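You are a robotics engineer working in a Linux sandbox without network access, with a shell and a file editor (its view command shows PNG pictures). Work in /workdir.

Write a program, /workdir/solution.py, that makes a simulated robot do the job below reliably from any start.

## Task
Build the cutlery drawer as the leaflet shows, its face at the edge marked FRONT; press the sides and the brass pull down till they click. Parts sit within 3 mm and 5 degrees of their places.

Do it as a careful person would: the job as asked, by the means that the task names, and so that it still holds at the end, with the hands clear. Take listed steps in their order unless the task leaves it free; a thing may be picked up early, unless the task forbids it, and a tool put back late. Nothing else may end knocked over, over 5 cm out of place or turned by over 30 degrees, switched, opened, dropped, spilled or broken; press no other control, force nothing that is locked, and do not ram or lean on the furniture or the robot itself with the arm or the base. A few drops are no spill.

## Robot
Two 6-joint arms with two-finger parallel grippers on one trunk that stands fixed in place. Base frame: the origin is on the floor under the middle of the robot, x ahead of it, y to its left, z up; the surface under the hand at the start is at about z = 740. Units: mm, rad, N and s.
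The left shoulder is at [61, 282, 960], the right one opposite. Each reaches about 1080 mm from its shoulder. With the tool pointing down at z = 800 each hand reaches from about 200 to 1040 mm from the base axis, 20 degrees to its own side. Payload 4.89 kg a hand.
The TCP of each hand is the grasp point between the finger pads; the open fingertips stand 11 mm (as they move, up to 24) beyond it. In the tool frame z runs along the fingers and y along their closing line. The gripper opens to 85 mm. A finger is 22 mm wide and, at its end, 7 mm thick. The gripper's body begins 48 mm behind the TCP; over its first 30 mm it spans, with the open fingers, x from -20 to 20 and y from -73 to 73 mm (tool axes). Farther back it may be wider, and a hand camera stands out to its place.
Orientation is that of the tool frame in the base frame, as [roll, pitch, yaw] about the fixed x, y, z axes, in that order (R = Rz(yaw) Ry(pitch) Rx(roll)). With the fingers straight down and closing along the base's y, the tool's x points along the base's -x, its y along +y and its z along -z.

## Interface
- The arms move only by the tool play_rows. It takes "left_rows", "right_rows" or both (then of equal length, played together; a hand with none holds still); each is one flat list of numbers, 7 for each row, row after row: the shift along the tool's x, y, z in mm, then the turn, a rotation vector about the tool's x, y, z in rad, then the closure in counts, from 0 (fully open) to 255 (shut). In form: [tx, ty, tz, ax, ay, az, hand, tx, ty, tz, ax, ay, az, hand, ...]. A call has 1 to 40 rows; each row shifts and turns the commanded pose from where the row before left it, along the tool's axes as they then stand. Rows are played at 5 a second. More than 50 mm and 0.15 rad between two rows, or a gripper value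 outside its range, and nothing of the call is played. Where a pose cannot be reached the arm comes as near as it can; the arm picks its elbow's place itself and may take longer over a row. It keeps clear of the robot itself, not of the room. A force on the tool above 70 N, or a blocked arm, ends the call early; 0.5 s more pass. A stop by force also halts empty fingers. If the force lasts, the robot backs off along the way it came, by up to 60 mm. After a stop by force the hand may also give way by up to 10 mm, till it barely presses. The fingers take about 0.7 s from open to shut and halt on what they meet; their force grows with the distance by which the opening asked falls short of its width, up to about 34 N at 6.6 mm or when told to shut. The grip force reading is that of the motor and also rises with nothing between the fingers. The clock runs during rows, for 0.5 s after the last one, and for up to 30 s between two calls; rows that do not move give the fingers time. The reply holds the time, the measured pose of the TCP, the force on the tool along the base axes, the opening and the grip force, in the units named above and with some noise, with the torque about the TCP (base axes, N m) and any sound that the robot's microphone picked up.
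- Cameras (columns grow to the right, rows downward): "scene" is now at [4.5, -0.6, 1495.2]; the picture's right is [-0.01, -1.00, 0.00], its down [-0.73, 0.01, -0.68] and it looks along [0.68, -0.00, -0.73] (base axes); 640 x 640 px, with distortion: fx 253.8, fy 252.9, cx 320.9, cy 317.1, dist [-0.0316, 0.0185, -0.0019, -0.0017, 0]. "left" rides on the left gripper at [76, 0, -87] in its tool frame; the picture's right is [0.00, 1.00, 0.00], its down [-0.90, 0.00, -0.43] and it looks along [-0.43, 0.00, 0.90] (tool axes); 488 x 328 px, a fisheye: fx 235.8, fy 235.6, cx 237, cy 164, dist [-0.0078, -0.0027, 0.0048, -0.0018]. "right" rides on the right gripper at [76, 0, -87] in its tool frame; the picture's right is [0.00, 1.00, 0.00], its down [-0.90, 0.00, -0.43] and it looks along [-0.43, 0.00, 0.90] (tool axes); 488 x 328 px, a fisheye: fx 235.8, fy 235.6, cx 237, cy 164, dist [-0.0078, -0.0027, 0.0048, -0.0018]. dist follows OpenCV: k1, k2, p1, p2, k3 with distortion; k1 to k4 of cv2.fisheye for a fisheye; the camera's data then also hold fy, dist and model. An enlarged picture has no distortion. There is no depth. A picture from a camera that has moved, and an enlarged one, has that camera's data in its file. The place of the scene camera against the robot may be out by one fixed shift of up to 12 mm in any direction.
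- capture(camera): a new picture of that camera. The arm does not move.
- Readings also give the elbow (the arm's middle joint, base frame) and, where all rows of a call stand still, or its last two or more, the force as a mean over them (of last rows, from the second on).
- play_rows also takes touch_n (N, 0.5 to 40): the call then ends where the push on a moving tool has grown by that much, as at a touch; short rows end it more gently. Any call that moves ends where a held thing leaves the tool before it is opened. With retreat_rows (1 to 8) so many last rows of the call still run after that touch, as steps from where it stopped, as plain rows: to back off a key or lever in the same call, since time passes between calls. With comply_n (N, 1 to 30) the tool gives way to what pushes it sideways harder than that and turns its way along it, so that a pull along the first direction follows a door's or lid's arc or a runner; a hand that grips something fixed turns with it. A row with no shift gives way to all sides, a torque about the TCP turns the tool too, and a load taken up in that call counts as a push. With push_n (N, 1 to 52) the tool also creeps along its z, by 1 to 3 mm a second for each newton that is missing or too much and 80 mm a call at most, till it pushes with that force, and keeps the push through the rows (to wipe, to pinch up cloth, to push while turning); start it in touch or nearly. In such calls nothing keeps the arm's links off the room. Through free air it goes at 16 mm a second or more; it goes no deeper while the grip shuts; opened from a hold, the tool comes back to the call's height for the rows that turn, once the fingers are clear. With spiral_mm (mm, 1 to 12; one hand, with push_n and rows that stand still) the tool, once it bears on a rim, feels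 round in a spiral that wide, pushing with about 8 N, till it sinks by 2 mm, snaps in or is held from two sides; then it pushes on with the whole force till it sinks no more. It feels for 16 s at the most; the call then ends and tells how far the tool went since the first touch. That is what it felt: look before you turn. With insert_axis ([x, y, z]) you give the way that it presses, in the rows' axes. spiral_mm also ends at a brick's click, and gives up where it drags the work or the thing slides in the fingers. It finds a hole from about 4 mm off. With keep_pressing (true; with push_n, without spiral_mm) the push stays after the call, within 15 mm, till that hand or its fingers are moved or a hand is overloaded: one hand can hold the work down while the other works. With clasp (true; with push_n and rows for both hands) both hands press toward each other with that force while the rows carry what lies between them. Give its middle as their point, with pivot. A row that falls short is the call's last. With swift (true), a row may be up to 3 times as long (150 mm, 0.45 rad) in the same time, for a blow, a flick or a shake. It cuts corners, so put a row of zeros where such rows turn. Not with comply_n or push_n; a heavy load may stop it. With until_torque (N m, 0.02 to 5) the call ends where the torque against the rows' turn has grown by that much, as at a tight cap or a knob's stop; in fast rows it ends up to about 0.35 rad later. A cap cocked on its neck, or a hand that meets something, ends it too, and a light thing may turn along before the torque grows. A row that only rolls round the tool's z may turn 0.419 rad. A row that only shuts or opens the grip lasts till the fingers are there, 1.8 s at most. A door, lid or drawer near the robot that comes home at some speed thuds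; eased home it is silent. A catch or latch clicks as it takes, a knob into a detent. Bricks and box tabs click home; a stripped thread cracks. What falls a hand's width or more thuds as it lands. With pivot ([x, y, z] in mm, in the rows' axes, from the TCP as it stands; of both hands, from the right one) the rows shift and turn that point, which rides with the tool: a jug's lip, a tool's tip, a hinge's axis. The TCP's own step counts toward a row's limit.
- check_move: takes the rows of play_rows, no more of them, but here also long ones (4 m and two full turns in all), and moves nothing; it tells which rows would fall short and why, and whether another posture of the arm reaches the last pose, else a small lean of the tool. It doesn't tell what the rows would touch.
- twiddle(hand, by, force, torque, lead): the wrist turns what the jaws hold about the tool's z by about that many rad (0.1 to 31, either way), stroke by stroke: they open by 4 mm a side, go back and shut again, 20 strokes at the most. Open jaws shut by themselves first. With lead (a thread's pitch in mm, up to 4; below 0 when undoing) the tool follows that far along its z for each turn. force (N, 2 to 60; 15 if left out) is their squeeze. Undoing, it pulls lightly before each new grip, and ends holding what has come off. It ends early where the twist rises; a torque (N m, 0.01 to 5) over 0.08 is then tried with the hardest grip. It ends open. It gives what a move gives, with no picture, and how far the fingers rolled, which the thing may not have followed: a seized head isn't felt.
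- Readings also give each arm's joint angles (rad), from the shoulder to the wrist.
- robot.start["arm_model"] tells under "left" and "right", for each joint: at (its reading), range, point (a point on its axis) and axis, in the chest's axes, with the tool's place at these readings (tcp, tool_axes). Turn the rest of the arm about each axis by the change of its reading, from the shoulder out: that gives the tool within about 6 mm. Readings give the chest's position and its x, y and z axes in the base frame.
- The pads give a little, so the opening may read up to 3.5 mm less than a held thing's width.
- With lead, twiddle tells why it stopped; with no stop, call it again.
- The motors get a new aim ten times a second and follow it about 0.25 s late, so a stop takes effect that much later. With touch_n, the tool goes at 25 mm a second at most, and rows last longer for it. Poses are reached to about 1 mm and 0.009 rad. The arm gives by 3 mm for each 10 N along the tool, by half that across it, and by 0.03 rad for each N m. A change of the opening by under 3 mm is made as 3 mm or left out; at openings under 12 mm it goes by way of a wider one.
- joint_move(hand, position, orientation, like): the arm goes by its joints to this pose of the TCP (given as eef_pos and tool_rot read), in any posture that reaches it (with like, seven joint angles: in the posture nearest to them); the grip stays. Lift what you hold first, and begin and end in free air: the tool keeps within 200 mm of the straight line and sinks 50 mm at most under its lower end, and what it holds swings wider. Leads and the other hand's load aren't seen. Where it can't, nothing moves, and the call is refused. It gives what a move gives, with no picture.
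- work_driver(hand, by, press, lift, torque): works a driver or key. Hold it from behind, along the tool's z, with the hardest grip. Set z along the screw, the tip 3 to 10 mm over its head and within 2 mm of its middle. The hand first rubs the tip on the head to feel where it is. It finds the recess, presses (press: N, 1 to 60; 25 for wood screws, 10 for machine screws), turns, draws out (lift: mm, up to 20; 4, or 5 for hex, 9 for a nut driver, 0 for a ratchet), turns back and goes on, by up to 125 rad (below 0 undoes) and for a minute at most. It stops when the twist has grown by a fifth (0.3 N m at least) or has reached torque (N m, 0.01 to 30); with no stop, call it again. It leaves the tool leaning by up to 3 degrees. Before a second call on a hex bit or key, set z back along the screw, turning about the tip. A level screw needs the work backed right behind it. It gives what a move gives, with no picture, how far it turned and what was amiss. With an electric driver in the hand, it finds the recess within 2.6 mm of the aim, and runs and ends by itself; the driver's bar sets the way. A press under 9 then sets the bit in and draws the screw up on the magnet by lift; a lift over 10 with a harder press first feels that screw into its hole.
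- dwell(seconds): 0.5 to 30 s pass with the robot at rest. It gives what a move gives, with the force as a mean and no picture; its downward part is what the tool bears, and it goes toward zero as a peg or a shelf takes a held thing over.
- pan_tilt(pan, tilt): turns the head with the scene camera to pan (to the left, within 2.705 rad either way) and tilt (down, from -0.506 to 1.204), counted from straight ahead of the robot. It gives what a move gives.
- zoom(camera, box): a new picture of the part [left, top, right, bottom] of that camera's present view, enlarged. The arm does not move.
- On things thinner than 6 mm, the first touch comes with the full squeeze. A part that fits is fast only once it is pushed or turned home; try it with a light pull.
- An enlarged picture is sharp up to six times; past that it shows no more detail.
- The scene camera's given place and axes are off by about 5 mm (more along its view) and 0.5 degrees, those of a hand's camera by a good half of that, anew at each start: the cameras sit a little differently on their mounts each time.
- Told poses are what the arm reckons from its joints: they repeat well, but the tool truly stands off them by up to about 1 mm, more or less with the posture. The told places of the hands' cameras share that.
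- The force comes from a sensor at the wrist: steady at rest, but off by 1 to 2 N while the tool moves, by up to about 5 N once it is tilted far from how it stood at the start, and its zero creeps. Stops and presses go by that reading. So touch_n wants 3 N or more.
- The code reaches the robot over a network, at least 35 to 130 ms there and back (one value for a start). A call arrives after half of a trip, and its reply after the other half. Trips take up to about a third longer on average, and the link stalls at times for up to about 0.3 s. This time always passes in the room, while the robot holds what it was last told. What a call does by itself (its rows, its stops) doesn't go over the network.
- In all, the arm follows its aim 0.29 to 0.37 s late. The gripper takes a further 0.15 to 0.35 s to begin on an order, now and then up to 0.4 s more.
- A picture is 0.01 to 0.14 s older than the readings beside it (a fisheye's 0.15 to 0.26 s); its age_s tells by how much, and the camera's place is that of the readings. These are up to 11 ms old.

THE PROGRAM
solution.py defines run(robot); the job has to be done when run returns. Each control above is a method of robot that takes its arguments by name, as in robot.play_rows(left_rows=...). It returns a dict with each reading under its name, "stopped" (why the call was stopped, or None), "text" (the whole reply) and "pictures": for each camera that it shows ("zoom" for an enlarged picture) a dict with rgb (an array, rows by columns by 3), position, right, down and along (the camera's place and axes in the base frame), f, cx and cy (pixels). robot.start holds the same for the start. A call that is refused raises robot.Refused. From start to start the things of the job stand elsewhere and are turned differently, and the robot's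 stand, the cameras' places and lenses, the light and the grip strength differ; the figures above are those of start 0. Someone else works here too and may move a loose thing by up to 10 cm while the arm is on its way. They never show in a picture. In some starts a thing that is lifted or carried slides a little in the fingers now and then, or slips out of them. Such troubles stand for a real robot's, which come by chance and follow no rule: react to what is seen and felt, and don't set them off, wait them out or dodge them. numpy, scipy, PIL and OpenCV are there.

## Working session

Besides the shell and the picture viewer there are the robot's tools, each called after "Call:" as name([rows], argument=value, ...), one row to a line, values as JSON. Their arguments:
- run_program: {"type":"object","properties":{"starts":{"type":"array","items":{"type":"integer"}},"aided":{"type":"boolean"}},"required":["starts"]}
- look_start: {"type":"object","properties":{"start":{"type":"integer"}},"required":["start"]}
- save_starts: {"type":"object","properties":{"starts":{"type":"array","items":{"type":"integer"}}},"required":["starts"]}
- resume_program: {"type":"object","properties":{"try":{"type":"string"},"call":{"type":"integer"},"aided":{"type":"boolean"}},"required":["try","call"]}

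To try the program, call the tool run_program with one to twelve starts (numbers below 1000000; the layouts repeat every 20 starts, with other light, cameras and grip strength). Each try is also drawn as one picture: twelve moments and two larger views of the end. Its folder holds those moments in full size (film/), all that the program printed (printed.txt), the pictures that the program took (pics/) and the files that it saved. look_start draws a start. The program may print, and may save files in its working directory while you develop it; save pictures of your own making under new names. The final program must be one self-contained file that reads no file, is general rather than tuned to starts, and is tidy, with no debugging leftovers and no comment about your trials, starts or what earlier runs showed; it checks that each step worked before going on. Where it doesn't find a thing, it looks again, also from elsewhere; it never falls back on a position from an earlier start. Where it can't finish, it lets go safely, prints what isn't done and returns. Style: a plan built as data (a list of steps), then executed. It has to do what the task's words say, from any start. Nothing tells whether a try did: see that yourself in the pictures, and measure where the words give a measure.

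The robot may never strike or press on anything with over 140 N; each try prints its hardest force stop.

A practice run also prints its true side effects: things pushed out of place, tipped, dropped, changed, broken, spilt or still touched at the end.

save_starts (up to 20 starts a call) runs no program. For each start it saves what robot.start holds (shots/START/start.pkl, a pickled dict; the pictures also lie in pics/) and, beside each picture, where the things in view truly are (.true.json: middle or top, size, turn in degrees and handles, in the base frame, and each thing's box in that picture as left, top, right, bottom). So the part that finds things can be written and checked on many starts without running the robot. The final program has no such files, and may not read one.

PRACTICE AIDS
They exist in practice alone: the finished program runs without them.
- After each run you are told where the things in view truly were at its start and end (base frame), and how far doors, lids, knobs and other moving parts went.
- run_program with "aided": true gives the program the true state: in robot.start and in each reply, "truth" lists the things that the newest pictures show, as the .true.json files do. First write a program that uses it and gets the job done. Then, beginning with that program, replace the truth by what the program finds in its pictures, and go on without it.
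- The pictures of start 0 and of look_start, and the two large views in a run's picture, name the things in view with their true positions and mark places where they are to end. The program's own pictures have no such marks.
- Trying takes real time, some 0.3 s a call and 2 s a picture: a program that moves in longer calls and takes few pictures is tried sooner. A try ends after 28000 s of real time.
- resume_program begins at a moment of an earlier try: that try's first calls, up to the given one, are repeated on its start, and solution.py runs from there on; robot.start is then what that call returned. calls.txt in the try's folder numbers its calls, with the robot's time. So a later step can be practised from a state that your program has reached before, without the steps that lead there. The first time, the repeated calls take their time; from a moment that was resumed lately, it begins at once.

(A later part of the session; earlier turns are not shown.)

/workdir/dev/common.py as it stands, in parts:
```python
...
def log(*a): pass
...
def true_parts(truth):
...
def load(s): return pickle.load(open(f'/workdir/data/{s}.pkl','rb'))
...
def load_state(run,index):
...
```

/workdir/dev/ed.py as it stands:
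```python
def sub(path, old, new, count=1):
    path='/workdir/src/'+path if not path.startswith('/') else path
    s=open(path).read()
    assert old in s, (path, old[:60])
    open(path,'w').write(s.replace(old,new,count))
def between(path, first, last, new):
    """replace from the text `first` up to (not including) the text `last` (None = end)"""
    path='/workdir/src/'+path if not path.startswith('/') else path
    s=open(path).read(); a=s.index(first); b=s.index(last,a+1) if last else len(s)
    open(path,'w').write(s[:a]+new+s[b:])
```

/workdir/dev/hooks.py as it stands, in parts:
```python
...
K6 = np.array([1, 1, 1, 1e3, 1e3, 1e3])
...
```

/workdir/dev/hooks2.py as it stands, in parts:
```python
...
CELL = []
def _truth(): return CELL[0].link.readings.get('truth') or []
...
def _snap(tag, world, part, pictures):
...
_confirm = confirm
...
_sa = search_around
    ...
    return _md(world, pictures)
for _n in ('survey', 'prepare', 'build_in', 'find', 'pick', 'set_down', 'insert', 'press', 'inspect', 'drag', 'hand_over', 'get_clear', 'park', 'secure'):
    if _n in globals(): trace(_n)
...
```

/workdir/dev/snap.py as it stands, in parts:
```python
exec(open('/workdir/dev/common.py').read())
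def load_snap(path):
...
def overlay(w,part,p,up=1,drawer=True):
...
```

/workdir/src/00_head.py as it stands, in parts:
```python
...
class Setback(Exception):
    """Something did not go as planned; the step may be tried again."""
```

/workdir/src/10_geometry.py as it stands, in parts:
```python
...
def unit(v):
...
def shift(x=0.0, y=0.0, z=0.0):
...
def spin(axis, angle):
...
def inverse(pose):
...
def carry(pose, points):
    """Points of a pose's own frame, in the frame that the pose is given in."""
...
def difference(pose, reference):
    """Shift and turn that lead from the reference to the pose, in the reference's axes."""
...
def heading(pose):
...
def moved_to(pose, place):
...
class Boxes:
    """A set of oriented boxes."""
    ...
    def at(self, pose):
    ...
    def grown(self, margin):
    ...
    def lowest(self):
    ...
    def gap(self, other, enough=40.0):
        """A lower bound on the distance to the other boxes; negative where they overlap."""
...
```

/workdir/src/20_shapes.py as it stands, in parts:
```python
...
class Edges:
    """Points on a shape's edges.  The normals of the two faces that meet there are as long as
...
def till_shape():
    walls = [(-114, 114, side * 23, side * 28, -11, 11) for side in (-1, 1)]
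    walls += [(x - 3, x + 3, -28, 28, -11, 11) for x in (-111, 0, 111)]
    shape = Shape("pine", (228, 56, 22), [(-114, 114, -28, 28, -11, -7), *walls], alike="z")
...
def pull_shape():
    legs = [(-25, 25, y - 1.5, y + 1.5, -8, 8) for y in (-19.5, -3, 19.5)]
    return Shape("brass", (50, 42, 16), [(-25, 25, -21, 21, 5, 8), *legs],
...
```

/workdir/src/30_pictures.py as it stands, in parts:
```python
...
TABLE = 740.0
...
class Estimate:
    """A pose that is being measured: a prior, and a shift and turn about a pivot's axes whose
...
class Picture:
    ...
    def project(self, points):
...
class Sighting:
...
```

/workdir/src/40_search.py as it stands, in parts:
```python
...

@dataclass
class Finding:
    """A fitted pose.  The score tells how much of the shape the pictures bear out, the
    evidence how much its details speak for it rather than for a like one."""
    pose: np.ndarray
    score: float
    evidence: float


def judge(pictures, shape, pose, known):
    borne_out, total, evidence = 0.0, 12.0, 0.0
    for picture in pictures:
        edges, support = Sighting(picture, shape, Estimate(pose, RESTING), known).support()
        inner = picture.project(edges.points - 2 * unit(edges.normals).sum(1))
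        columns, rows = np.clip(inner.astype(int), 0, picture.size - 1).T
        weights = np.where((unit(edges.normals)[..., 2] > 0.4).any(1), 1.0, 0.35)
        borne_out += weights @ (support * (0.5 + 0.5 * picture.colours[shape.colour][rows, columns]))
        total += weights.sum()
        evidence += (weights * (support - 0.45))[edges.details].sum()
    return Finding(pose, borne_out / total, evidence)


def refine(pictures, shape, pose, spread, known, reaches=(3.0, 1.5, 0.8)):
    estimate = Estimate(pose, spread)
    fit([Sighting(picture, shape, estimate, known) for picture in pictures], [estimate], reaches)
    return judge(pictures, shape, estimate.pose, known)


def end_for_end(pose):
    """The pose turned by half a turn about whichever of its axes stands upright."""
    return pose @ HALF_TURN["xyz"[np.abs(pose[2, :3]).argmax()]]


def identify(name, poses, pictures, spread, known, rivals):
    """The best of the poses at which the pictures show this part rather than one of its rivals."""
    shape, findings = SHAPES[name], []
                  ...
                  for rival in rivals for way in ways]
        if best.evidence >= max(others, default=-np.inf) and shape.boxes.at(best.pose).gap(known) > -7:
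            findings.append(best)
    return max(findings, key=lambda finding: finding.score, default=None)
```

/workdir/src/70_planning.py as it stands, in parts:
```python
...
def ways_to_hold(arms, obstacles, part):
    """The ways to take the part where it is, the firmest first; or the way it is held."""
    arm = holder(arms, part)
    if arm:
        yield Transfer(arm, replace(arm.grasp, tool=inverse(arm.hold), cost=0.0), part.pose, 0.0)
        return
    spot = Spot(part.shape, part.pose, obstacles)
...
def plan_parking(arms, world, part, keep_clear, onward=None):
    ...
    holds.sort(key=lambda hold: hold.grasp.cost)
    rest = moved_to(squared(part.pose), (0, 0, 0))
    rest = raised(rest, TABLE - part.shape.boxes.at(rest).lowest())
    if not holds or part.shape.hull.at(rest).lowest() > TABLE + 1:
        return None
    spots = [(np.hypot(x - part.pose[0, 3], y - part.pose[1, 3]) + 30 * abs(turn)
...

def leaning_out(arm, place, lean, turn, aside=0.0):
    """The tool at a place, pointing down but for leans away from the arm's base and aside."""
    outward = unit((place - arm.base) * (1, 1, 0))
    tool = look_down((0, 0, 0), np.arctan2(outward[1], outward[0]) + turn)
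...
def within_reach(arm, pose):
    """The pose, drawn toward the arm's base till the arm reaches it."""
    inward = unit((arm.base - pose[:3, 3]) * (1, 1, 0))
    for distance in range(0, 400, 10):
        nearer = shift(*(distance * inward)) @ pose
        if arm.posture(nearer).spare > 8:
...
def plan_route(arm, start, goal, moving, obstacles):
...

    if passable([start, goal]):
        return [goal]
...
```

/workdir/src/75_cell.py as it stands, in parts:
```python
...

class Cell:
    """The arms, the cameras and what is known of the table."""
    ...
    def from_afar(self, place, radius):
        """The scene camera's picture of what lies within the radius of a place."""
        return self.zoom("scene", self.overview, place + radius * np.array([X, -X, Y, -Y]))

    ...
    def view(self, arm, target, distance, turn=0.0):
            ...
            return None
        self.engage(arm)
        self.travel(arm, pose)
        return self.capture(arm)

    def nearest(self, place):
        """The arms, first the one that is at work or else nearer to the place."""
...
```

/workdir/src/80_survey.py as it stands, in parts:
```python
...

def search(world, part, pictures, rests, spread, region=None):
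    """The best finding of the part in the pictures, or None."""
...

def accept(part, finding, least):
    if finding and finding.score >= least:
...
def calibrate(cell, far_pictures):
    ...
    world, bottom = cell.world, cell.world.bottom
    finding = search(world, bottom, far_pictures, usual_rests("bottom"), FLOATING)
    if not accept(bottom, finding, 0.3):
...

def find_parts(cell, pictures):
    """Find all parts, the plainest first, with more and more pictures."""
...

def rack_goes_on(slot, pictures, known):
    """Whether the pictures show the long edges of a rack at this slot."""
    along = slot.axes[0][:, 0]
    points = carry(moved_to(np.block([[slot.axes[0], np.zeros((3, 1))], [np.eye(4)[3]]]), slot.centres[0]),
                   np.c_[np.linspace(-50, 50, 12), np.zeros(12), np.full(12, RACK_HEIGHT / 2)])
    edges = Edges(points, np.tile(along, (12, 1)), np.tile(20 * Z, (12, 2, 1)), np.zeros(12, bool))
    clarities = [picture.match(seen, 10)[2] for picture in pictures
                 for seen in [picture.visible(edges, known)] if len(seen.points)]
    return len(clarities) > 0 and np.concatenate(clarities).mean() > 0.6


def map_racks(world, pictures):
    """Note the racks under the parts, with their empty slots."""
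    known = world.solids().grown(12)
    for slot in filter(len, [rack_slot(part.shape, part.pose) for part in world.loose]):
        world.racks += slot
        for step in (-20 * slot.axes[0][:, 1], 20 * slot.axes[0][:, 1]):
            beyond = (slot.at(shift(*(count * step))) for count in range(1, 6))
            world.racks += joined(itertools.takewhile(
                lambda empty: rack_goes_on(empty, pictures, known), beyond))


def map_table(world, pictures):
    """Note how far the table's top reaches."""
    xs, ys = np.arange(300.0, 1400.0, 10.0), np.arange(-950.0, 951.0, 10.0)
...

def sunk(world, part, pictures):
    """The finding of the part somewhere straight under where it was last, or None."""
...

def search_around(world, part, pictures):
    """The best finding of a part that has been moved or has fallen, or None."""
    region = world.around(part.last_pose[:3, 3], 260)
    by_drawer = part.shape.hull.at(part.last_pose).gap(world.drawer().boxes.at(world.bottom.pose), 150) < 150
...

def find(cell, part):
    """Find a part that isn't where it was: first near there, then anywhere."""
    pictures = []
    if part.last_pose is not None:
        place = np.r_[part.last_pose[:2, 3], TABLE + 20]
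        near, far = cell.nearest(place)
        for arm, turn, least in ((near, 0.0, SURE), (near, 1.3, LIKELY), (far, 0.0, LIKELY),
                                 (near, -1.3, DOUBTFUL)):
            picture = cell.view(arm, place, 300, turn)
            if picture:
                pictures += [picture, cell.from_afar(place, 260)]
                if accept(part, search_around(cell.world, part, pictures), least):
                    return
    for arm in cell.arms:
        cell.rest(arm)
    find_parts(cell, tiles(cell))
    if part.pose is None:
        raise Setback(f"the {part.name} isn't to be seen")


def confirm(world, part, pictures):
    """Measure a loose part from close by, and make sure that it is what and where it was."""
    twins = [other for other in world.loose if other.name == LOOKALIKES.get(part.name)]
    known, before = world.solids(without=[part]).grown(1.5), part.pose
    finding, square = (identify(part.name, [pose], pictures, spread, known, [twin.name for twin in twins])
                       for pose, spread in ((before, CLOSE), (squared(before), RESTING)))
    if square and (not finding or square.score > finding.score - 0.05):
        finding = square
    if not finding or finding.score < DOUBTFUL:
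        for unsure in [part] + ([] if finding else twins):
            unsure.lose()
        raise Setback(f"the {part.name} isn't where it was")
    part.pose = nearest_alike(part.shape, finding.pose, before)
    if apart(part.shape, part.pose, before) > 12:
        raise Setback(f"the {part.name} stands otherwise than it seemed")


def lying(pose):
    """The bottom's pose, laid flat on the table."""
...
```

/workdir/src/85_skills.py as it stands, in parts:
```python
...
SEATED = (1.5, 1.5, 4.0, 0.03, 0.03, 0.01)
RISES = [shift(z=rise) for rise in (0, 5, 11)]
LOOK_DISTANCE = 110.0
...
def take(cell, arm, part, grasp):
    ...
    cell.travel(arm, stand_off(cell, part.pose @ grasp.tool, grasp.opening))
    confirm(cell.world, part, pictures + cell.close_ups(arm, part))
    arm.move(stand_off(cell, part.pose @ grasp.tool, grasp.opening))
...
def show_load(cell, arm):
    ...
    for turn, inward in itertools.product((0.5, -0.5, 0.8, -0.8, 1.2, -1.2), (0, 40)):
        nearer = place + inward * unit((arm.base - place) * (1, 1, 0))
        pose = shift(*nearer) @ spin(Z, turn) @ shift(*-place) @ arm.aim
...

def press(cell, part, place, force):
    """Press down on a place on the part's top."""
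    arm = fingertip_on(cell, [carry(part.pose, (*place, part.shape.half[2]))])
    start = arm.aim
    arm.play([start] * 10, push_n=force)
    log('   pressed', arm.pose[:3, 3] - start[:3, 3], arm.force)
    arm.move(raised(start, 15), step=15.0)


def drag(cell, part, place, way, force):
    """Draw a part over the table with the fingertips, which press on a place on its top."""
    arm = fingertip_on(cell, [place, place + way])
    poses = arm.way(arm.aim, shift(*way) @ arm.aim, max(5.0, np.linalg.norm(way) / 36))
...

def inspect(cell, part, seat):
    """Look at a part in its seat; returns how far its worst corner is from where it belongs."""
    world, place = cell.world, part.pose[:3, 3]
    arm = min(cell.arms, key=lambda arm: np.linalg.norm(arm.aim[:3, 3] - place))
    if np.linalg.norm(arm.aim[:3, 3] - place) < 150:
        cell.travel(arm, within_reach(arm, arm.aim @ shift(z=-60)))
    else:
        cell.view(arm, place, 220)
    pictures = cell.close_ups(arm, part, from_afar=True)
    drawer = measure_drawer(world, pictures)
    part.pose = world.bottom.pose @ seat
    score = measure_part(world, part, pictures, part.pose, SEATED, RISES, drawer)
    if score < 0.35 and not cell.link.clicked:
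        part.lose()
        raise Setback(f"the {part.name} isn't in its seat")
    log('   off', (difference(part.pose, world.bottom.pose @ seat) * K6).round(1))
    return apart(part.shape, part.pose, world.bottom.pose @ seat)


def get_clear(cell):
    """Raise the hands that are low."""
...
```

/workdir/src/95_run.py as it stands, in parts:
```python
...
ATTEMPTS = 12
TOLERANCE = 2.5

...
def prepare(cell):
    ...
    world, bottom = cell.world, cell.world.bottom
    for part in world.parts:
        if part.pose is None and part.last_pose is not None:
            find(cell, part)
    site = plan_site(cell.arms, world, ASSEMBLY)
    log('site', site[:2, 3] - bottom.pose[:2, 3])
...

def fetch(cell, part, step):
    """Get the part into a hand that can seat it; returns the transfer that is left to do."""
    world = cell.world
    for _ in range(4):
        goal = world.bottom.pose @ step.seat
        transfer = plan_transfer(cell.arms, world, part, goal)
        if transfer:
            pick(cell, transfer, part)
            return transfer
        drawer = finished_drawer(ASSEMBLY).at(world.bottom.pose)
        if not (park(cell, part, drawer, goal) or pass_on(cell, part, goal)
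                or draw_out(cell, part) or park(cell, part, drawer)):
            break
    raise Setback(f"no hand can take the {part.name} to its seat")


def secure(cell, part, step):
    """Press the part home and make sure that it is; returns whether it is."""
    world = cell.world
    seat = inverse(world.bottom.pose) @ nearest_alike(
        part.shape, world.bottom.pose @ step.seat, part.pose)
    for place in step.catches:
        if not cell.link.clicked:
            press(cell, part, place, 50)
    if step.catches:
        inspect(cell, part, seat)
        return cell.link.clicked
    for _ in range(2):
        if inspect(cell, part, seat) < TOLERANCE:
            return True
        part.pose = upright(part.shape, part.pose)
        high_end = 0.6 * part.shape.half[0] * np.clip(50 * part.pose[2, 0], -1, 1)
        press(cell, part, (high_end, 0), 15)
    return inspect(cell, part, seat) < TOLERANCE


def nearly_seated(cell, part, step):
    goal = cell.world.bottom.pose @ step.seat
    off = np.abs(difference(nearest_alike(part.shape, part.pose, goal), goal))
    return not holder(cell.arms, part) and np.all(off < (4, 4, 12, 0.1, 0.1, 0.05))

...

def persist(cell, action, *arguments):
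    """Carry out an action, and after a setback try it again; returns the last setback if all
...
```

View /workdir/pics/v.png

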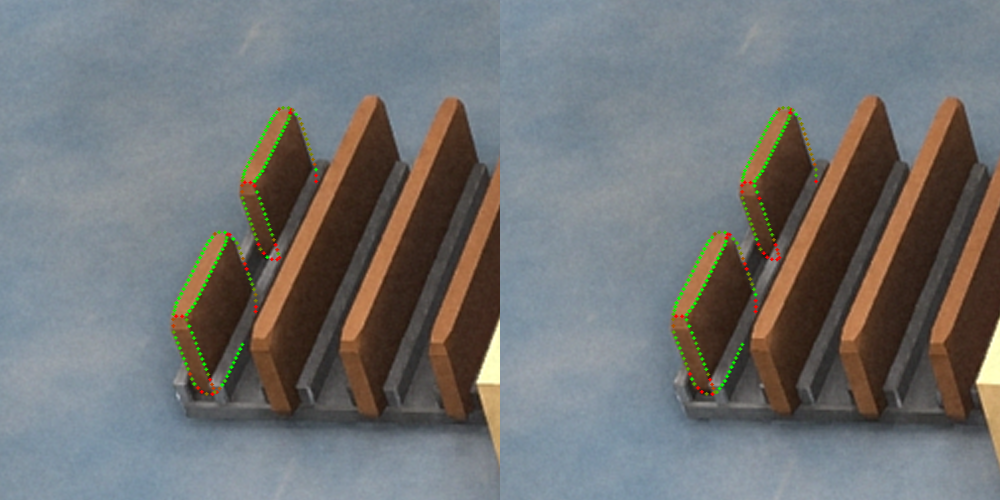

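```bash
cd /workdir; cp -r src /tmp/src_c4; cat > /tmp/e.py <<'E'
import sys; sys.path.insert(0,'/workdir/dev')
from ed import *
between('40_search.py','@dataclass\nclass Finding','def refine','''@dataclass
class Finding:
    """A fitted pose.  The score tells what share of the shape the pictures bear out, the merit
    how much that is in all, and the evidence how much its details speak for it rather than for
    a like one."""
    pose: np.ndarray
    score: float
    merit: float
    evidence: float


def judge(pictures, shape, pose, known):
    borne_out, total, evidence = 0.0, 12.0, 0.0
    for picture in pictures:
        edges, support = Sighting(picture, shape, Estimate(pose, RESTING), known).support()
        inner = picture.project(edges.points - 2 * unit(edges.normals).sum(1))
        columns, rows = np.clip(inner.astype(int), 0, picture.size - 1).T
        coloured = picture.colours[shape.colour][rows, columns]
        weights = (np.where((unit(edges.normals)[..., 2] > 0.4).any(1), 1.0, 0.35)
                   * np.minimum(picture.scale(edges.points), 1) ** 2)
        borne_out += weights @ (support * (0.5 + 0.5 * coloured))
        total += weights.sum()
        evidence += (weights * (support - 0.45))[edges.details].sum()
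    return Finding(pose, borne_out / total, borne_out - total / 2, evidence)


def likeliest(findings):
    """Of the findings that fit about equally well, the one that explains the most; or None."""
    findings = list(filter(None, findings))
    least = max((finding.score for finding in findings), default=0) - 0.1
    return max((finding for finding in findings if finding.score > least),
               key=lambda finding: finding.merit, default=None)


''')
sub('40_search.py','''        if best.evidence >= max(others, default=-np.inf) and shape.boxes.at(best.pose).gap(known) > -7:
            findings.append(best)
    return max(findings, key=lambda finding: finding.score, default=None)''','''        has_room = shape.boxes.at(best.pose).gap(known) > -7
        if has_room and best.evidence >= max(others, default=-np.inf):
            findings.append(best)
    return likeliest(findings)''')
between('80_survey.py','def search(world','def accept','''def rivals(world, part):
    """The names of the parts, not yet found, that this one may be taken for."""
    return [other.name for other in world.parts
            if other.pose is None and other.name == LOOKALIKES.get(part.name)]


def search(world, part, pictures, rests, spread, region):
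    """The best finding of the part in a region of the table, or None."""
    known = world.solids(without=[part]).grown(1.5)
    poses = candidates(pictures, part.shape, rests, spread, known, region, 6)
    return identify(part.name, poses, pictures, spread, known, rivals(world, part))


def search_upright(world, part, pictures, region):
    return search(world, part, pictures, usual_rests(part.name), RESTING, region)


def search_fallen(world, part, pictures, region, floors=(4,)):
    return search(world, part, pictures, odd_rests(part.name, floors), LEANING, region)


''')
sub('80_survey.py','usual_rests("bottom"), FLOATING)','usual_rests("bottom"), FLOATING, world.table)')
between('80_survey.py','def find_parts','def rack_goes_on','''def sunk(world, part, pictures, above):
    """The finding of the part somewhere straight under a pose, or None."""
    known = world.solids(without=[part])
    poses = (raised(squared(above), -drop) for drop in range(0, 200, 5))
    poses = itertools.takewhile(
        lambda pose: clearance(part.shape.boxes.at(pose), known.grown(-3)) > -3, poses)
    poses = sorted(poses, key=lambda pose: -judge(pictures, part.shape, pose, known).score)
    return identify(part.name, poses[:3], pictures, LEANING, known, rivals(world, part))


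def search_around(world, part, pictures, near):
    """The best finding of a part that stands, or has fallen, near a pose; or None."""
    region, drawer = world.around(near[:3, 3], 260), world.drawer().boxes.at(world.bottom.pose)
    by_drawer = len(world.built) > 1 and part.shape.hull.at(near).gap(drawer, 150) < 150
    floors = (4, 22, 57, 80) if by_drawer else (4, 22)
    findings = [sunk(world, part, pictures, near), search_upright(world, part, pictures, region),
                search_fallen(world, part, pictures, region, floors)]
    log('   found', [f and (round(f.score, 2), round(f.merit)) for f in findings])
    return likeliest(findings)


def look_for(cell, part, near):
    """Look for a part near a pose, from more and more sides; returns whether it was found."""
    place, pictures = np.r_[near[:2, 3], TABLE + 20], []
    first, second = cell.nearest(place)
    for arm, turn, least in ((first, 0.0, SURE), (first, 1.3, LIKELY), (second, 0.0, LIKELY),
                             (first, -1.3, DOUBTFUL)):
        picture = cell.view(arm, place, 300, turn)
        if picture:
            reach = part.shape.half[0] + 90
            pictures += [picture, cell.zoom(arm.side, picture, surroundings(place, reach)),
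                         cell.from_afar(place, 260)]
            if accept(part, search_around(cell.world, part, pictures[-6:], near), least):
                return True
    return False


def find_parts(cell, pictures):
    """Find the missing parts, the plainest first.  What is unsure is looked at from close by."""
    world, more = cell.world, sweep(cell)

    def missing():
        return [part for name in SEARCH_ORDER for part in world.parts
                if part.name == name and part.pose is None]

    for count in (2, 4, 4):
        pictures = pictures + list(itertools.islice(more, count if missing() else 0))
        for part in missing():
            accept(part, search_upright(world, part, pictures, world.table), SURE)
        for part in missing():
            finding = search_upright(world, part, pictures, world.table)
            if not accept(part, finding, SURE):
                finding = likeliest([finding, search_fallen(world, part, pictures, world.table)])
                if finding and not accept(part, finding, SURE) and finding.score > 0.4:
                    look_for(cell, part, finding.pose)


''')
between('80_survey.py','def rack_goes_on','def map_table','''def rack_goes_on(slot, pictures, known):
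    """Whether the pictures show the long edges of a rack at this slot."""
    along = slot.axes[0][:, 0]
    points = slot.centres[0] + RACK_HEIGHT / 2 * Z + np.outer(np.linspace(-50, 50, 12), along)
    edges = Edges(points, np.tile(along, (12, 1)), np.tile(20 * Z, (12, 2, 1)), np.zeros(12, bool))
    clarities = [picture.match(seen, 10)[2] for picture in pictures
                 for seen in [picture.visible(edges, known)] if len(seen.points)]
    return len(clarities) > 0 and np.concatenate(clarities).mean() > 0.6


def map_racks(world, pictures):
    """Note the racks under the parts, with their empty slots."""
    known = world.solids().grown(12)
    for slot in (rack_slot(part.shape, part.pose) for part in world.loose):
        if not len(slot) or slot.gap(world.bottom.boxes()) < -5:
            continue
        world.racks += slot
        for step in (-20 * slot.axes[0][:, 1], 20 * slot.axes[0][:, 1]):
            beyond = (slot.at(shift(*(count * step))) for count in range(1, 6))
            world.racks += joined(itertools.takewhile(
                lambda empty: rack_goes_on(empty, pictures, known), beyond))


''')
s=open('/workdir/src/80_survey.py').read()
a=s.rindex('def sunk('); b=s.index('def lying(')
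s=s[:a]+'''def find(cell, part):
    """Find a part that isn't where it was: first near there, then anywhere."""
    if part.last_pose is None or not look_for(cell, part, part.last_pose):
        for arm in cell.arms:
            cell.rest(arm)
        find_parts(cell, tiles(cell))
    if part.pose is None:
        raise Setback(f"the {part.name} isn't to be seen")


def find_lost(cell):
    for part in cell.world.parts:
        if part.pose is None and part.last_pose is not None:
            find(cell, part)


def confirm(world, part, pictures, earlier=()):
    """Measure a loose part from close by, and make sure that it is what and where it was."""
    twins = [other for other in world.loose if other.name == LOOKALIKES.get(part.name)]
    known, before = world.solids(without=[part]).grown(1.5), part.pose
    names = [twin.name for twin in twins]
    finding, square = (identify(part.name, [pose], [*earlier, *pictures], spread, known, names)
                       for pose, spread in ((before, CLOSE), (squared(before), RESTING)))
    if square and (not finding or square.score > finding.score - 0.05):
        finding = square
    log('   scores', finding and (round(finding.score, 2), round(judge(pictures, part.shape, finding.pose, known).score, 2)))
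    if not finding or judge(pictures, part.shape, finding.pose, known).score < 0.42:
        for unsure in [part] + ([] if finding else twins):
            unsure.lose()
        raise Setback(f"the {part.name} isn't where it was")
    part.pose = nearest_alike(part.shape, finding.pose, before)
    if apart(part.shape, part.pose, before) > 12:
        raise Setback(f"the {part.name} stands otherwise than it seemed")


'''+s[b:]
open('/workdir/src/80_survey.py','w').write(s)
sub('75_cell.py','''        return self.zoom("scene", self.overview, place + radius * np.array([X, -X, Y, -Y]))''','''        return self.zoom("scene", self.overview, surroundings(place, radius))''')
sub('75_cell.py','''class Cell:''','''def surroundings(place, radius):
    return place + radius * np.array([X, -X, Y, -Y])


class Cell:''')
sub('85_skills.py','confirm(cell.world, part, pictures + cell.close_ups(arm, part))','confirm(cell.world, part, cell.close_ups(arm, part), earlier=pictures)')
sub('95_run.py','''    for part in world.parts:
        if part.pose is None and part.last_pose is not None:
            find(cell, part)
    site''','''    find_lost(cell)
    site''')
sub('/workdir/dev/hooks2.py','''def confirm(world, part, pictures):
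    b = part.pose; _snap('confirm', world, part, pictures)
    _confirm(world, part, pictures)''','''def confirm(world, part, pictures, earlier=()):
    b = part.pose; _snap('confirm', world, part, [*earlier, *pictures])
    _confirm(world, part, pictures, earlier)''')
sub('/workdir/dev/hooks2.py','''def search_around(world, part, pictures):
    _snap('find', world, part, pictures)
    r = _sa(world, part, pictures)''','''def search_around(world, part, pictures, near):
    keep, part.last_pose = part.last_pose, near; _snap('find', world, part, pictures); part.last_pose = keep
    r = _sa(world, part, pictures, near)''')
sub('/workdir/dev/hooks2.py',"'build_in', 'find',","'build_in', 'find', 'look_for',")
E
python3 /tmp/e.py; cat > /tmp/a.py <<'E'
exec(open('/workdir/dev/snap.py').read())
import os
# newest-picture scores in the close confirms, and the re-run of all finds
sc=[]
for r in ('016_start50','016_start51','016_start66','016_start73','016_start61'):
    fs=sorted(glob.glob(f'/workdir/runs/{r}/snap_*_confirm.pkl')); prev=0
    for f in fs:
        d,w,part,pics=load_snap(f); known=w.solids(without=[part]).grown(1.5)
        eyes=[tuple(p.told[:3,3].round()) for p in pics]; new=[p for p,e in zip(pics,eyes) if e==eyes[-1]]
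        fd=identify(part.name,[part.pose],pics,CLOSE,known,[])
        sc.append((round(judge(new,part.shape,fd.pose,known).score,2) if fd else -1, round(fd.score,2) if fd else -1,len(pics)-len(new),part.name,r,f[-15:-12]))
for x in sorted(sc)[:16]: print(x)
print(len(sc))
E
export OMP_NUM_THREADS=1 OPENBLAS_NUM_THREADS=1; python3 /tmp/a.py
```

```text
(np.float64(0.02), np.float64(0.49), 1, 'till', '016_start50', '474')
(np.float64(0.07), np.float64(0.07), 0, 'till', '016_start50', '481')
(np.float64(0.23), np.float64(0.23), 0, 'cross divider', '016_start73', '213')
(np.float64(0.59), np.float64(0.66), 2, 'short divider', '016_start51', '365')
(np.float64(0.65), np.float64(0.65), 0, 'right side', '016_start73', '123')
(np.float64(0.66), np.float64(0.66), 0, 'pull', '016_start73', '484')
(np.float64(0.66), np.float64(0.74), 1, 'short divider', '016_start66', '348')
(np.float64(0.68), np.float64(0.83), 2, 'long divider', '016_start51', '220')
(np.float64(0.69), np.float64(0.8), 3, 'short divider', '016_start50', '322')
(np.float64(0.7), np.float64(0.7), 0, 'short divider', '016_start51', '362')
(np.float64(0.7), np.float64(0.75), 3, 'short divider', '016_start66', '316')
(np.float64(0.71), np.float64(0.76), 2, 'short divider', '016_start66', '351')
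(np.float64(0.71), np.float64(0.79), 1, 'short divider', '016_start66', '313')
(np.float64(0.72), np.float64(0.78), 2, 'short divider', '016_start50', '360')
(np.float64(0.72), np.float64(0.78), 2, 'short divider', '016_start73', '363')
(np.float64(0.72), np.float64(0.86), 2, 'long divider', '016_start61', '300')
140
```

```bash
cd /workdir; export OMP_NUM_THREADS=1 OPENBLAS_NUM_THREADS=1; cat > dev/t_find.py <<'E'
exec(open('/workdir/dev/snap.py').read())
def log(*a): print(*a,end=' ')
for r in sys.argv[1:]:
    for f in sorted(glob.glob(f'/workdir/runs/{r}/snap_*_find.pkl')):
        d,w,part,pics=load_snap(f); t=time.process_time(); print(f[14:-9],part.name,end=' ')
        fd=search_around(w,part,pics,d['last'])
        e=min([np.linalg.norm(fd.pose[:3,3]-P[:3,3]) for n,P,_ in true_parts(d['truth']) if n==part.name],default=-1) if fd else None
        print('up',fd and upright(part.shape,fd.pose)[2,:3],'err',e and round(e,1),'cpu',round(time.process_time()-t),flush=True)
E
python3 dev/t_find.py 016_start50 016_start51 016_start66 016_start73 016_start61 015_start* 2>&1 | sed 's/np.float64//g'
```

```text
016_start50/snap_485 till    found [((0.1), -230), ((0.86), 193), ((0.9), 200)] up [ 0.    0.01 -1.  ] err 1.7 cpu 7
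016_start66/snap_451 pull    found [((0.07), -172), ((0.67), 69), ((0.68), 73)] up [-0.01 -0.03  1.  ] err 3.2 cpu 3
016_start66/snap_454 pull    found [((0.08), -280), ((0.65), 121), ((0.66), 125)] up [ 0.01 -0.03  1.  ] err 3.1 cpu 6
016_start73/snap_055 left side    found [((0.1), -141), ((0.21), -101), ((0.87), 213)] up [-0.02 -0.99 -0.16] err 7.3 cpu 4
016_start73/snap_216 cross divider    found [((0.56), 26), ((0.82), 132), ((0.82), 132)] up [-0.  0.  1.] err 0.7 cpu 5
016_start73/snap_477 pull    found [((0.14), -149), ((0.67), 54), ((0.74), 79)] up [-0.   -0.03  1.  ] err 5.5 cpu 3
016_start73/snap_480 pull    found [((0.13), -304), ((0.65), 107), ((0.74), 172)] up [ 0.   -0.02  1.  ] err 2.3 cpu 6
015_start54/snap_390 short divider    found [((0.21), -28), ((0.26), -22), ((0.71), 21)] up [-0.02  1.    0.03] err 26.2 cpu 3
015_start54/snap_393 short divider    found [((0.21), -50), ((0.29), -33), ((0.8), 58)] up [0.01 1.   0.01] err 1.2 cpu 6
015_start54/snap_517 short divider    found [((0.17), -32), ((0.24), -29), ((0.69), 20)] up [-0.01  0.04  1.  ] err 138.1 cpu 4
015_start54/snap_520 short divider    found [((0.19), -57), ((0.32), -34), ((0.67), 30)] up [ 0.01 -0.05  1.  ] err 136.3 cpu 7
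015_start54/snap_528 short divider    found [((0.4), -13), ((0.36), -10), ((0.78), 25)] up [-0.01  1.   -0.02] err 2.7 cpu 3
```

```bash
cd /workdir; export OMP_NUM_THREADS=1 OPENBLAS_NUM_THREADS=1; sed -i 's|borne_out - total / 2, evidence|borne_out - 0.33 * total, evidence|' src/40_search.py; python3 dev/t_find.py 016_start50 2>&1 | sed 's/np.float64//g'; python3 dev/v1.py 2>/dev/null; cat > /tmp/a.py <<'E'
exec(open('/workdir/dev/snap.py').read())
d,w,part,pics=load_snap('015_start54:520')
fd=search_around(w,part,pics,d['last']); part.pose=fd.pose
print((inverse(w.bottom.pose)@fd.pose)[:3], [(inverse(w.bottom.pose)@P)[:3,3] for n,P,_ in true_parts(d['truth']) if n==part.name], (inverse(w.bottom.pose)@d['last'])[:3,3])
ims=[overlay(w,part,p,1,False) for p in pics]
ims=[cv2.resize(i,(int(i.shape[1]*450/i.shape[0]),450)) for i in ims[2:]]
cv2.imwrite('pics/v.png',np.hstack(ims)[...,::-1])
E
python3 /tmp/a.py
```

```text
016_start50/snap_485 till    found [((0.1), -133), ((0.86), 285), ((0.9), 285)] up [ 0.    0.01 -1.  ] err 1.7 cpu 5
[[  0.01  -1.    -0.05  -0.3 ]
 [  1.     0.01  -0.   -29.71]
 [  0.01  -0.05   1.    80.27]] [array([-247.21,   96.62,   20.41]), array([-37.68,  90.67,  28.41])] [-170.99   60.82  118.64]
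```

View /workdir/pics/v.png

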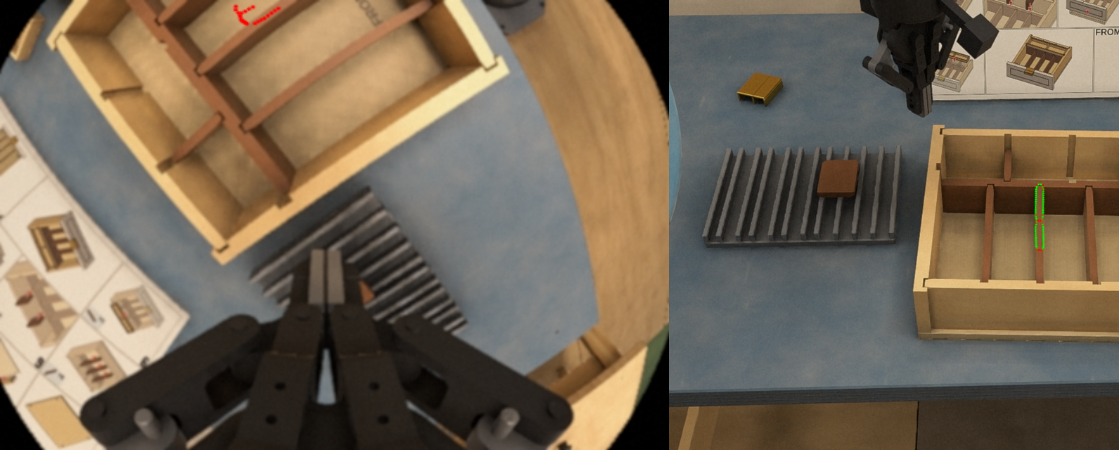

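```bash
cd /workdir; export OMP_NUM_THREADS=1 OPENBLAS_NUM_THREADS=1; cat > /tmp/e.py <<'E'
import sys; sys.path.insert(0,'/workdir/dev')
from ed import *
sub('20_shapes.py','''    walls = [(-114, 114, side * 23, side * 28, -11, 11) for side in (-1, 1)]
    walls += [(x - 3, x + 3, -28, 28, -11, 11) for x in (-111, 0, 111)]''','''    walls = [(-114, 114, side * 23, side * 28, -7, 11) for side in (-1, 1)]
    walls += [(x - 3, x + 3, -23, 23, -7, 11) for x in (-111, 0, 111)]''')
sub('20_shapes.py','y - 1.5, y + 1.5, -8, 8)','y - 1.5, y + 1.5, -8, 5)')
between('80_survey.py','def look_for','def find_parts','''def look_for(cell, part, near):
    """Look for a part near a pose, from more and more sides and each time at the best finding
    so far; returns whether it was found."""
    place, pictures = np.r_[near[:2, 3], TABLE + 20], []
    for choice, turn, least in ((0, 0.0, SURE), (0, 1.3, LIKELY), (1, 0.0, LIKELY),
                                (0, -1.3, DOUBTFUL)):
        arm = cell.nearest(place)[choice]
        picture = cell.view(arm, place, 300, turn)
        if picture:
            close_by = surroundings(place, part.shape.half[0] + 90)
            pictures += [picture, cell.zoom(arm.side, picture, close_by), cell.from_afar(place, 260)]
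            finding = search_around(cell.world, part, pictures, near)
            if finding and finding.score > 0.4:
                in_view = np.linalg.norm(finding.pose[:3, 3] - place) < 100
                if accept(part, finding, least if in_view else SURE):
                    return True
                place = finding.pose[:3, 3]
    return False


''')
sub('75_cell.py','''        self.engage(arm)
        self.travel(arm, pose)
        return self.capture(arm)''','''        self.engage(arm)
        self.travel(arm, pose)
        if not arm.load:
            arm.set_opening(FULL_OPENING)
        return self.capture(arm)''')
between('70_planning.py','''    if passable([start, goal]):''',None,'''    def routes():
        yield [goal]
        heights = np.arange(min(start[2, 3], goal[2, 3]), 1150, 12.0)
        overheads = [[within_reach(arm, raised(end, max(0, height - end[2, 3])))
                      for end in (start, goal)] for height in heights]
        for first, last in overheads:
            way = arm.way(first, last)
            middle = way[len(way) // 2]
            yield [first, last, goal]
            yield [first, shift(*(100 * toward_base(arm, middle[:3, 3]))) @ middle, last, goal]
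        random = np.random.default_rng(0)
        for first, last in random.choice(overheads + [[start, goal]], 150):
            turned, moved = random.choice([first, *arm.way(first, last)], 2)
            detour = moved_to(turned, moved[:3, 3] + random.uniform((-200, -200, 0), 200))
            yield [first, detour, last, goal]

    route = next((corners for corners in routes() if passable([start, *corners])), None)
    if route is None:
        raise Setback(f"the {arm.side} hand has no clear way")
    return route


''')
sub('70_planning.py','''def leaning_out(arm, place, lean, turn, aside=0.0):
    """The tool at a place, pointing down but for leans away from the arm's base and aside."""
    outward = unit((place - arm.base) * (1, 1, 0))''','''def toward_base(arm, place):
    return unit((arm.base - place) * (1, 1, 0))


def leaning_out(arm, place, lean, turn, aside=0.0):
    """The tool at a place, pointing down but for leans away from the arm's base and aside."""
    outward = -toward_base(arm, place)''')
sub('70_planning.py','''    inward = unit((arm.base - pose[:3, 3]) * (1, 1, 0))
    for distance in range(0, 400, 10):
        nearer = shift(*(distance * inward)) @ pose''','''    for distance in range(0, 400, 10):
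        nearer = shift(*(distance * toward_base(arm, pose[:3, 3]))) @ pose''')
sub('85_skills.py','inward * unit((arm.base - place) * (1, 1, 0))','inward * toward_base(arm, place)')
sub('70_planning.py','''    rest = moved_to(squared(part.pose), (0, 0, 0))
''','''    arm = holder(arms, part)
    rest = moved_to(squared(POINT_DOWN @ arm.hold if arm else part.pose), (0, 0, 0))
    rest = spin(Z, heading(part.pose) - heading(rest)) @ rest
''')
E
python3 /tmp/e.py; python3 dev/t_find.py 016_start50 016_start66 016_start73 2>&1 | sed 's/np.float64//g'; cat >> /tmp/a.py <<'E'
E
cat > /tmp/a.py <<'E'
exec(open('/workdir/dev/snap.py').read())
s,w0,arms=load_state('016_start50',14)
d,w,part,pics=load_snap('016_start50:497')
goal=w.bottom.pose@ASSEMBLY[-1].seat
d2,w2,part2,_=load_snap('016_start50:488')
g,m,tk=plan_handover(arms,w2,part2,goal)
L,R=arms
other=gripper_boxes(6).at(m@g.grasp.tool)+R.posture(m@g.grasp.tool).boxes()
start=d['tools'][0]; part.pose=m; look=within_reach(L,part.pose@tk.grasp.tool@shift(z=-110))
ob=w.obstacles()+other; mv=gripper_boxes(tk.grasp.opening)
t=time.time(); r=plan_route(L,start,look,mv,ob); print([p[:3,3].round() for p in r],time.time()-t)
R.load,R.hold,R.grasp=part,inverse(g.grasp.tool),g.grasp
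t=time.time(); tr=plan_parking(arms,w,part,Boxes()); print(tr and tr.goal[:3],time.time()-t)
E
python3 /tmp/a.py
```

```text
016_start50/snap_485 till    found [((0.11), -109), ((0.89), 263), ((0.89), 263)] up [ 0. -0.  1.] err 1.9 cpu 6
016_start66/snap_451 pull    found [((0.06), -71), ((0.62), 75), ((0.64), 83)] up [-0.   -0.02  1.  ] err 5.5 cpu 2
016_start66/snap_454 pull    found [((0.09), -117), ((0.6), 140), ((0.65), 162)] up [ 0.01 -0.03  1.  ] err 3.3 cpu 6
016_start73/snap_055 left side    found [((0.1), -80), ((0.21), -41), ((0.87), 311)] up [-0.02 -0.99 -0.16] err 7.3 cpu 5
016_start73/snap_216 cross divider    found [((0.56), 96), ((0.82), 202), ((0.82), 203)] up [-0.  0.  1.] err 0.7 cpu 5
016_start73/snap_477 pull    found [((0.11), -57), ((0.68), 75), ((0.71), 79)] up [-0.   -0.02  1.  ] err 1.0 cpu 3
016_start73/snap_480 pull    found [((0.1), -124), ((0.71), 180), ((0.71), 180)] up [-0.   -0.02  1.  ] err 1.8 cpu 6
[array([ 420.,  680., 1030.]), array([ 621.,  106., 1195.]), array([ 452.,   90., 1019.]), array([452.,  90., 971.])] 0.8802754878997803
[[  -0.92   -0.39    0.    765.  ]
 [  -0.39    0.92    0.   -455.  ]
 [   0.      0.     -1.    751.  ]] 0.7219064235687256
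```

```bash
cd /workdir; export OMP_NUM_THREADS=1 OPENBLAS_NUM_THREADS=1; cat > /tmp/e.py <<'E'
import sys; sys.path.insert(0,'/workdir/dev')
from ed import *
sub('85_skills.py','RISES = [shift(z=rise) for rise in (0, 5, 11)]','MISFITS = [shift(z=rise) for rise in (0, 5, 11)] + [shift(y=off) for off in (-9, -4, 4, 9)]')
between('85_skills.py','def press(','def drag(','''def press(cell, part, place, force):
    """Press down on a place on the part's top; returns how much higher that is than thought."""
    arm = fingertip_on(cell, [carry(part.pose, (*place, part.shape.half[2]))])
    start = arm.aim
    arm.play([start] * 10, push_n=force)
    excess = gripper_boxes(0).at(arm.pose).gap(part.boxes())
    log('   pressed', arm.pose[:3, 3] - start[:3, 3], arm.force, 'excess %.1f' % excess)
    arm.move(raised(start, 15), step=15.0)
    return excess


''')
between('85_skills.py','def inspect(','def get_clear','''def inspect(cell, part, seat):
    """Look at a part in its seat; returns its shift and turn from there."""
    world, place = cell.world, part.pose[:3, 3]
    arm = min(cell.arms, key=lambda arm: np.linalg.norm(arm.aim[:3, 3] - place))
    if np.linalg.norm(arm.aim[:3, 3] - place) < 150:
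        cell.travel(arm, within_reach(arm, arm.aim @ shift(z=-60)))
    else:
        cell.view(arm, place, 220)
    pictures = cell.close_ups(arm, part, from_afar=True)
    drawer = measure_drawer(world, pictures)
    part.pose = world.bottom.pose @ seat
    score = measure_part(world, part, pictures, part.pose, SEATED, MISFITS, drawer)
    if score < 0.35 and not cell.link.clicked:
        part.lose()
        raise Setback(f"the {part.name} isn't in its seat")
    log('   off', (difference(part.pose, world.bottom.pose @ seat) * K6).round(1))
    return difference(part.pose, world.bottom.pose @ seat)


''')
between('95_run.py','def fetch','def persist','''def fetch(cell, part, step):
    """Get the part into a hand that can seat it; returns the transfer that is left to do."""
    world = cell.world
    for _ in range(4):
        goal = world.bottom.pose @ step.seat
        transfer = plan_transfer(cell.arms, world, part, goal)
        if transfer:
            pick(cell, transfer, part)
            return transfer
        drawer = finished_drawer(ASSEMBLY).at(world.bottom.pose)
        if not (park(cell, part, drawer, goal) or pass_on(cell, part, goal)
                or draw_out(cell, part) or park(cell, part, drawer)):
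            break
    if not holder(cell.arms, part):
        for doubted in [other for other in world.loose if other.boxes().gap(part.boxes()) < 25]:
            doubted.lose()
    raise Setback(f"no hand can take the {part.name} to its seat")


def secure(cell, part, step):
    """Press the part home and make sure that it is; returns whether it is."""
    world = cell.world
    seat = inverse(world.bottom.pose) @ nearest_alike(
        part.shape, world.bottom.pose @ step.seat, part.pose)
    for place in step.catches:
        if not cell.link.clicked:
            press(cell, part, place, 50)
    off = inspect(cell, part, seat)
    if step.catches:
        return cell.link.clicked
    if np.hypot(*off[:2]) > TOLERANCE or abs(off[5]) > 0.03:
        return False
    ends = np.array([-1, 1]) * part.shape.half[0]
    rises = (off[2] - off[4] * ends) * seat[2, 2]
    if rises.max() < TOLERANCE:
        return True
    seen, part.pose = part.pose, world.bottom.pose @ seat
    part.pose = upright(part.shape, part.pose)
    high_end = carry(inverse(part.pose) @ seen, (ends[rises.argmax()], 0, 0))[0]
    if press(cell, part, (step.press_span * np.sign(high_end), 0), 15) < TOLERANCE:
        return True
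    part.pose = seen
    return False


def nearly_seated(cell, part, step):
    goal = cell.world.bottom.pose @ step.seat
    off = np.abs(difference(nearest_alike(part.shape, part.pose, goal), goal))
    return not holder(cell.arms, part) and np.all(off < (4, 4, 12, 0.1, 0.1, 0.05))


def build_in(cell, step):
    """Take a part to its seat, unless it is there, and see it home."""
    world, part = cell.world, cell.world.next_part(step.part)
    if world.drawer_doubted:
        look_at_drawer(cell)
    if cell.link.clicked:
        part.pose = world.bottom.pose @ step.seat
    if not holder(cell.arms, part):
        find_lost(cell)
    if part.pose is None:
        find(cell, part)
    if not (nearly_seated(cell, part, step) and secure(cell, part, step)):
        transfer = fetch(cell, part, step)
        log('transfer', transfer.arm.side, transfer.cost)
        insert(cell, transfer.arm, step, inverse(world.bottom.pose) @ transfer.goal)
        if not secure(cell, part, step):
            raise Setback(f"the {part.name} doesn't go home")
    part.seat = step.seat
    world.set_drawer(world.bottom.pose)


def finish(cell):
    """Set down what is still held, and take the hands away."""
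    for arm in cell.arms:
        if arm.load and not park(cell, arm.load, Boxes()):
            put_back(cell, arm)
    get_clear(cell)
    for arm in cell.arms:
        cell.rest(arm)


''')
E
python3 /tmp/e.py
```

```text
(no output)
```

```bash
cd /workdir; export OMP_NUM_THREADS=1 OPENBLAS_NUM_THREADS=1; cat > /tmp/e.py <<'E'
import sys; sys.path.insert(0,'/workdir/dev')
from ed import *
between('85_skills.py','def press(','def drag(','''def press(cell, part, place, force):
    """Press down on a place on the part's top; returns the tool's pose at the end of that."""
    arm = fingertip_on(cell, [carry(part.pose, (*place, part.shape.half[2]))])
    start = arm.aim
    arm.play([start] * 10, push_n=force)
    pressed = arm.pose
    log('   pressed', arm.pose[:3, 3] - start[:3, 3], arm.force, 'excess %.1f' % gripper_boxes(0).at(pressed).gap(part.boxes()))
    arm.move(raised(start, 15), step=15.0)
    return pressed


''')
between('95_run.py','    if np.hypot(*off[:2]) > TOLERANCE','def nearly_seated','''    if np.hypot(*off[:2]) > TOLERANCE or np.abs(off[3:]).max() > 0.06:
        return False
    if abs(off[2]) < TOLERANCE:
        return True
    part.pose = upright(part.shape, part.pose)
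    fingers = gripper_boxes(0).at(press(cell, part, (0, 0), 15))
    return fingers.gap(part.shape.boxes.at(world.bottom.pose @ seat)) < TOLERANCE


''')
sub('95_run.py','TOLERANCE = 2.5','TOLERANCE = 2.0')
sub('95_run.py','''            put_back(cell, arm)''','''            raise Setback(f"there is no place to leave the {arm.load.name}")''')
sub('70_planning.py','''    if not holds or part.shape.hull.at(rest).lowest() > TABLE + 1:
        return None''','''    topples = part.shape.hull.at(rest).lowest() > TABLE + 1
    if not holds or (topples and onward is not None):
        return None''')
E
python3 /tmp/e.py
cat > dev/x_till.py <<'E'
RESUME=('016_start73',14)
_play=Arm.play
def play(self, poses, **o):
    r=_play(self, poses, **o)
    c=CELL[0]; B=c.world.bottom.pose
    if np.linalg.norm(self.pose[:3,3]-carry(B,(0,88,90)))<45:
        c.link.call('capture',camera=self.side)
        T=[(P,t) for n,P,t in true_parts(_truth()) if n=='till']
        log('     ~', o, 'tool', carry(inverse(B),self.pose[:3,3]).round(1), 'F', self.force, 'open', self.opening, 'till', T and (carry(inverse(B),T[0][0][:3,3]).round(1), T[0][1].get('tilt')))
    return r
Arm.play=play
E
bash dev/build.sh dev/hooks.py dev/hooks2.py dev/x_till.py; python3 -c "import solution"
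```

```text
(no output)
```

Call:
resume_program(try="016_start73", call=517, aided=true)

```text
start 73: the program ran to its end; ended at 910 s after 44 calls; force stops 0; side effects: none; picture: runs/017_start73/film.png
truly, at the start (base frame, mm): drawer bottom middle [804.0, -12.0, 746.0], turned 84.0 degrees; inner front middle [775.0, -345.0, 784.0], turned -90.0 degrees; drawer back middle [820.0, -345.0, 784.0], turned -90.0 degrees; cross divider middle [651.0, -299.0, 762.0], turned -62.0 degrees; long divider middle [865.0, 260.0, 772.0], turned 0.0 degrees; long divider middle [865.0, 298.0, 772.0], turned 0.0 degrees; long divider middle [865.0, 336.0, 772.0], turned 0.0 degrees; short divider middle [819.0, 374.0, 772.0], turned 0.0 degrees; short divider middle [911.0, 374.0, 772.0], turned 0.0 degrees; drawer face middle [882.0, -345.0, 797.0], turned -90.0 degrees; top till middle [1017.0, -411.0, 751.0], turned 64.0 degrees; left drawer side middle [865.0, 219.0, 779.0], turned -90.0 degrees; right drawer side middle [865.0, 175.0, 779.0], turned -90.0 degrees; edge pull middle [950.0, 460.0, 748.0], turned -65.0 degrees
truly, at the end (base frame, mm): drawer bottom middle [749.0, -12.0, 746.0], turned 84.0 degrees; inner front middle [872.0, -26.0, 786.0], turned 84.0 degrees; drawer back middle [627.0, 2.0, 786.0], turned 84.0 degrees; cross divider middle [692.0, -5.0, 774.0], turned 84.0 degrees; long divider middle [782.0, -15.0, 774.0], turned -6.0 degrees; long divider middle [789.0, 42.0, 774.0], turned -6.0 degrees; long divider middle [776.0, -73.0, 774.0], turned -6.0 degrees; short divider middle [656.0, -41.0, 774.0], turned -6.0 degrees; short divider middle [664.0, 37.0, 774.0], turned -6.0 degrees; drawer face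 middle [883.0, -26.0, 790.0], turned 84.0 degrees; top till middle [662.0, -1.0, 808.0], turned 84.0 degrees; left drawer side middle [736.0, -134.0, 783.0], turned 83.0 degrees; right drawer side middle [764.0, 110.0, 783.0], turned 84.0 degrees; edge pull middle [904.0, -29.0, 829.0], turned 84.0 degrees
```

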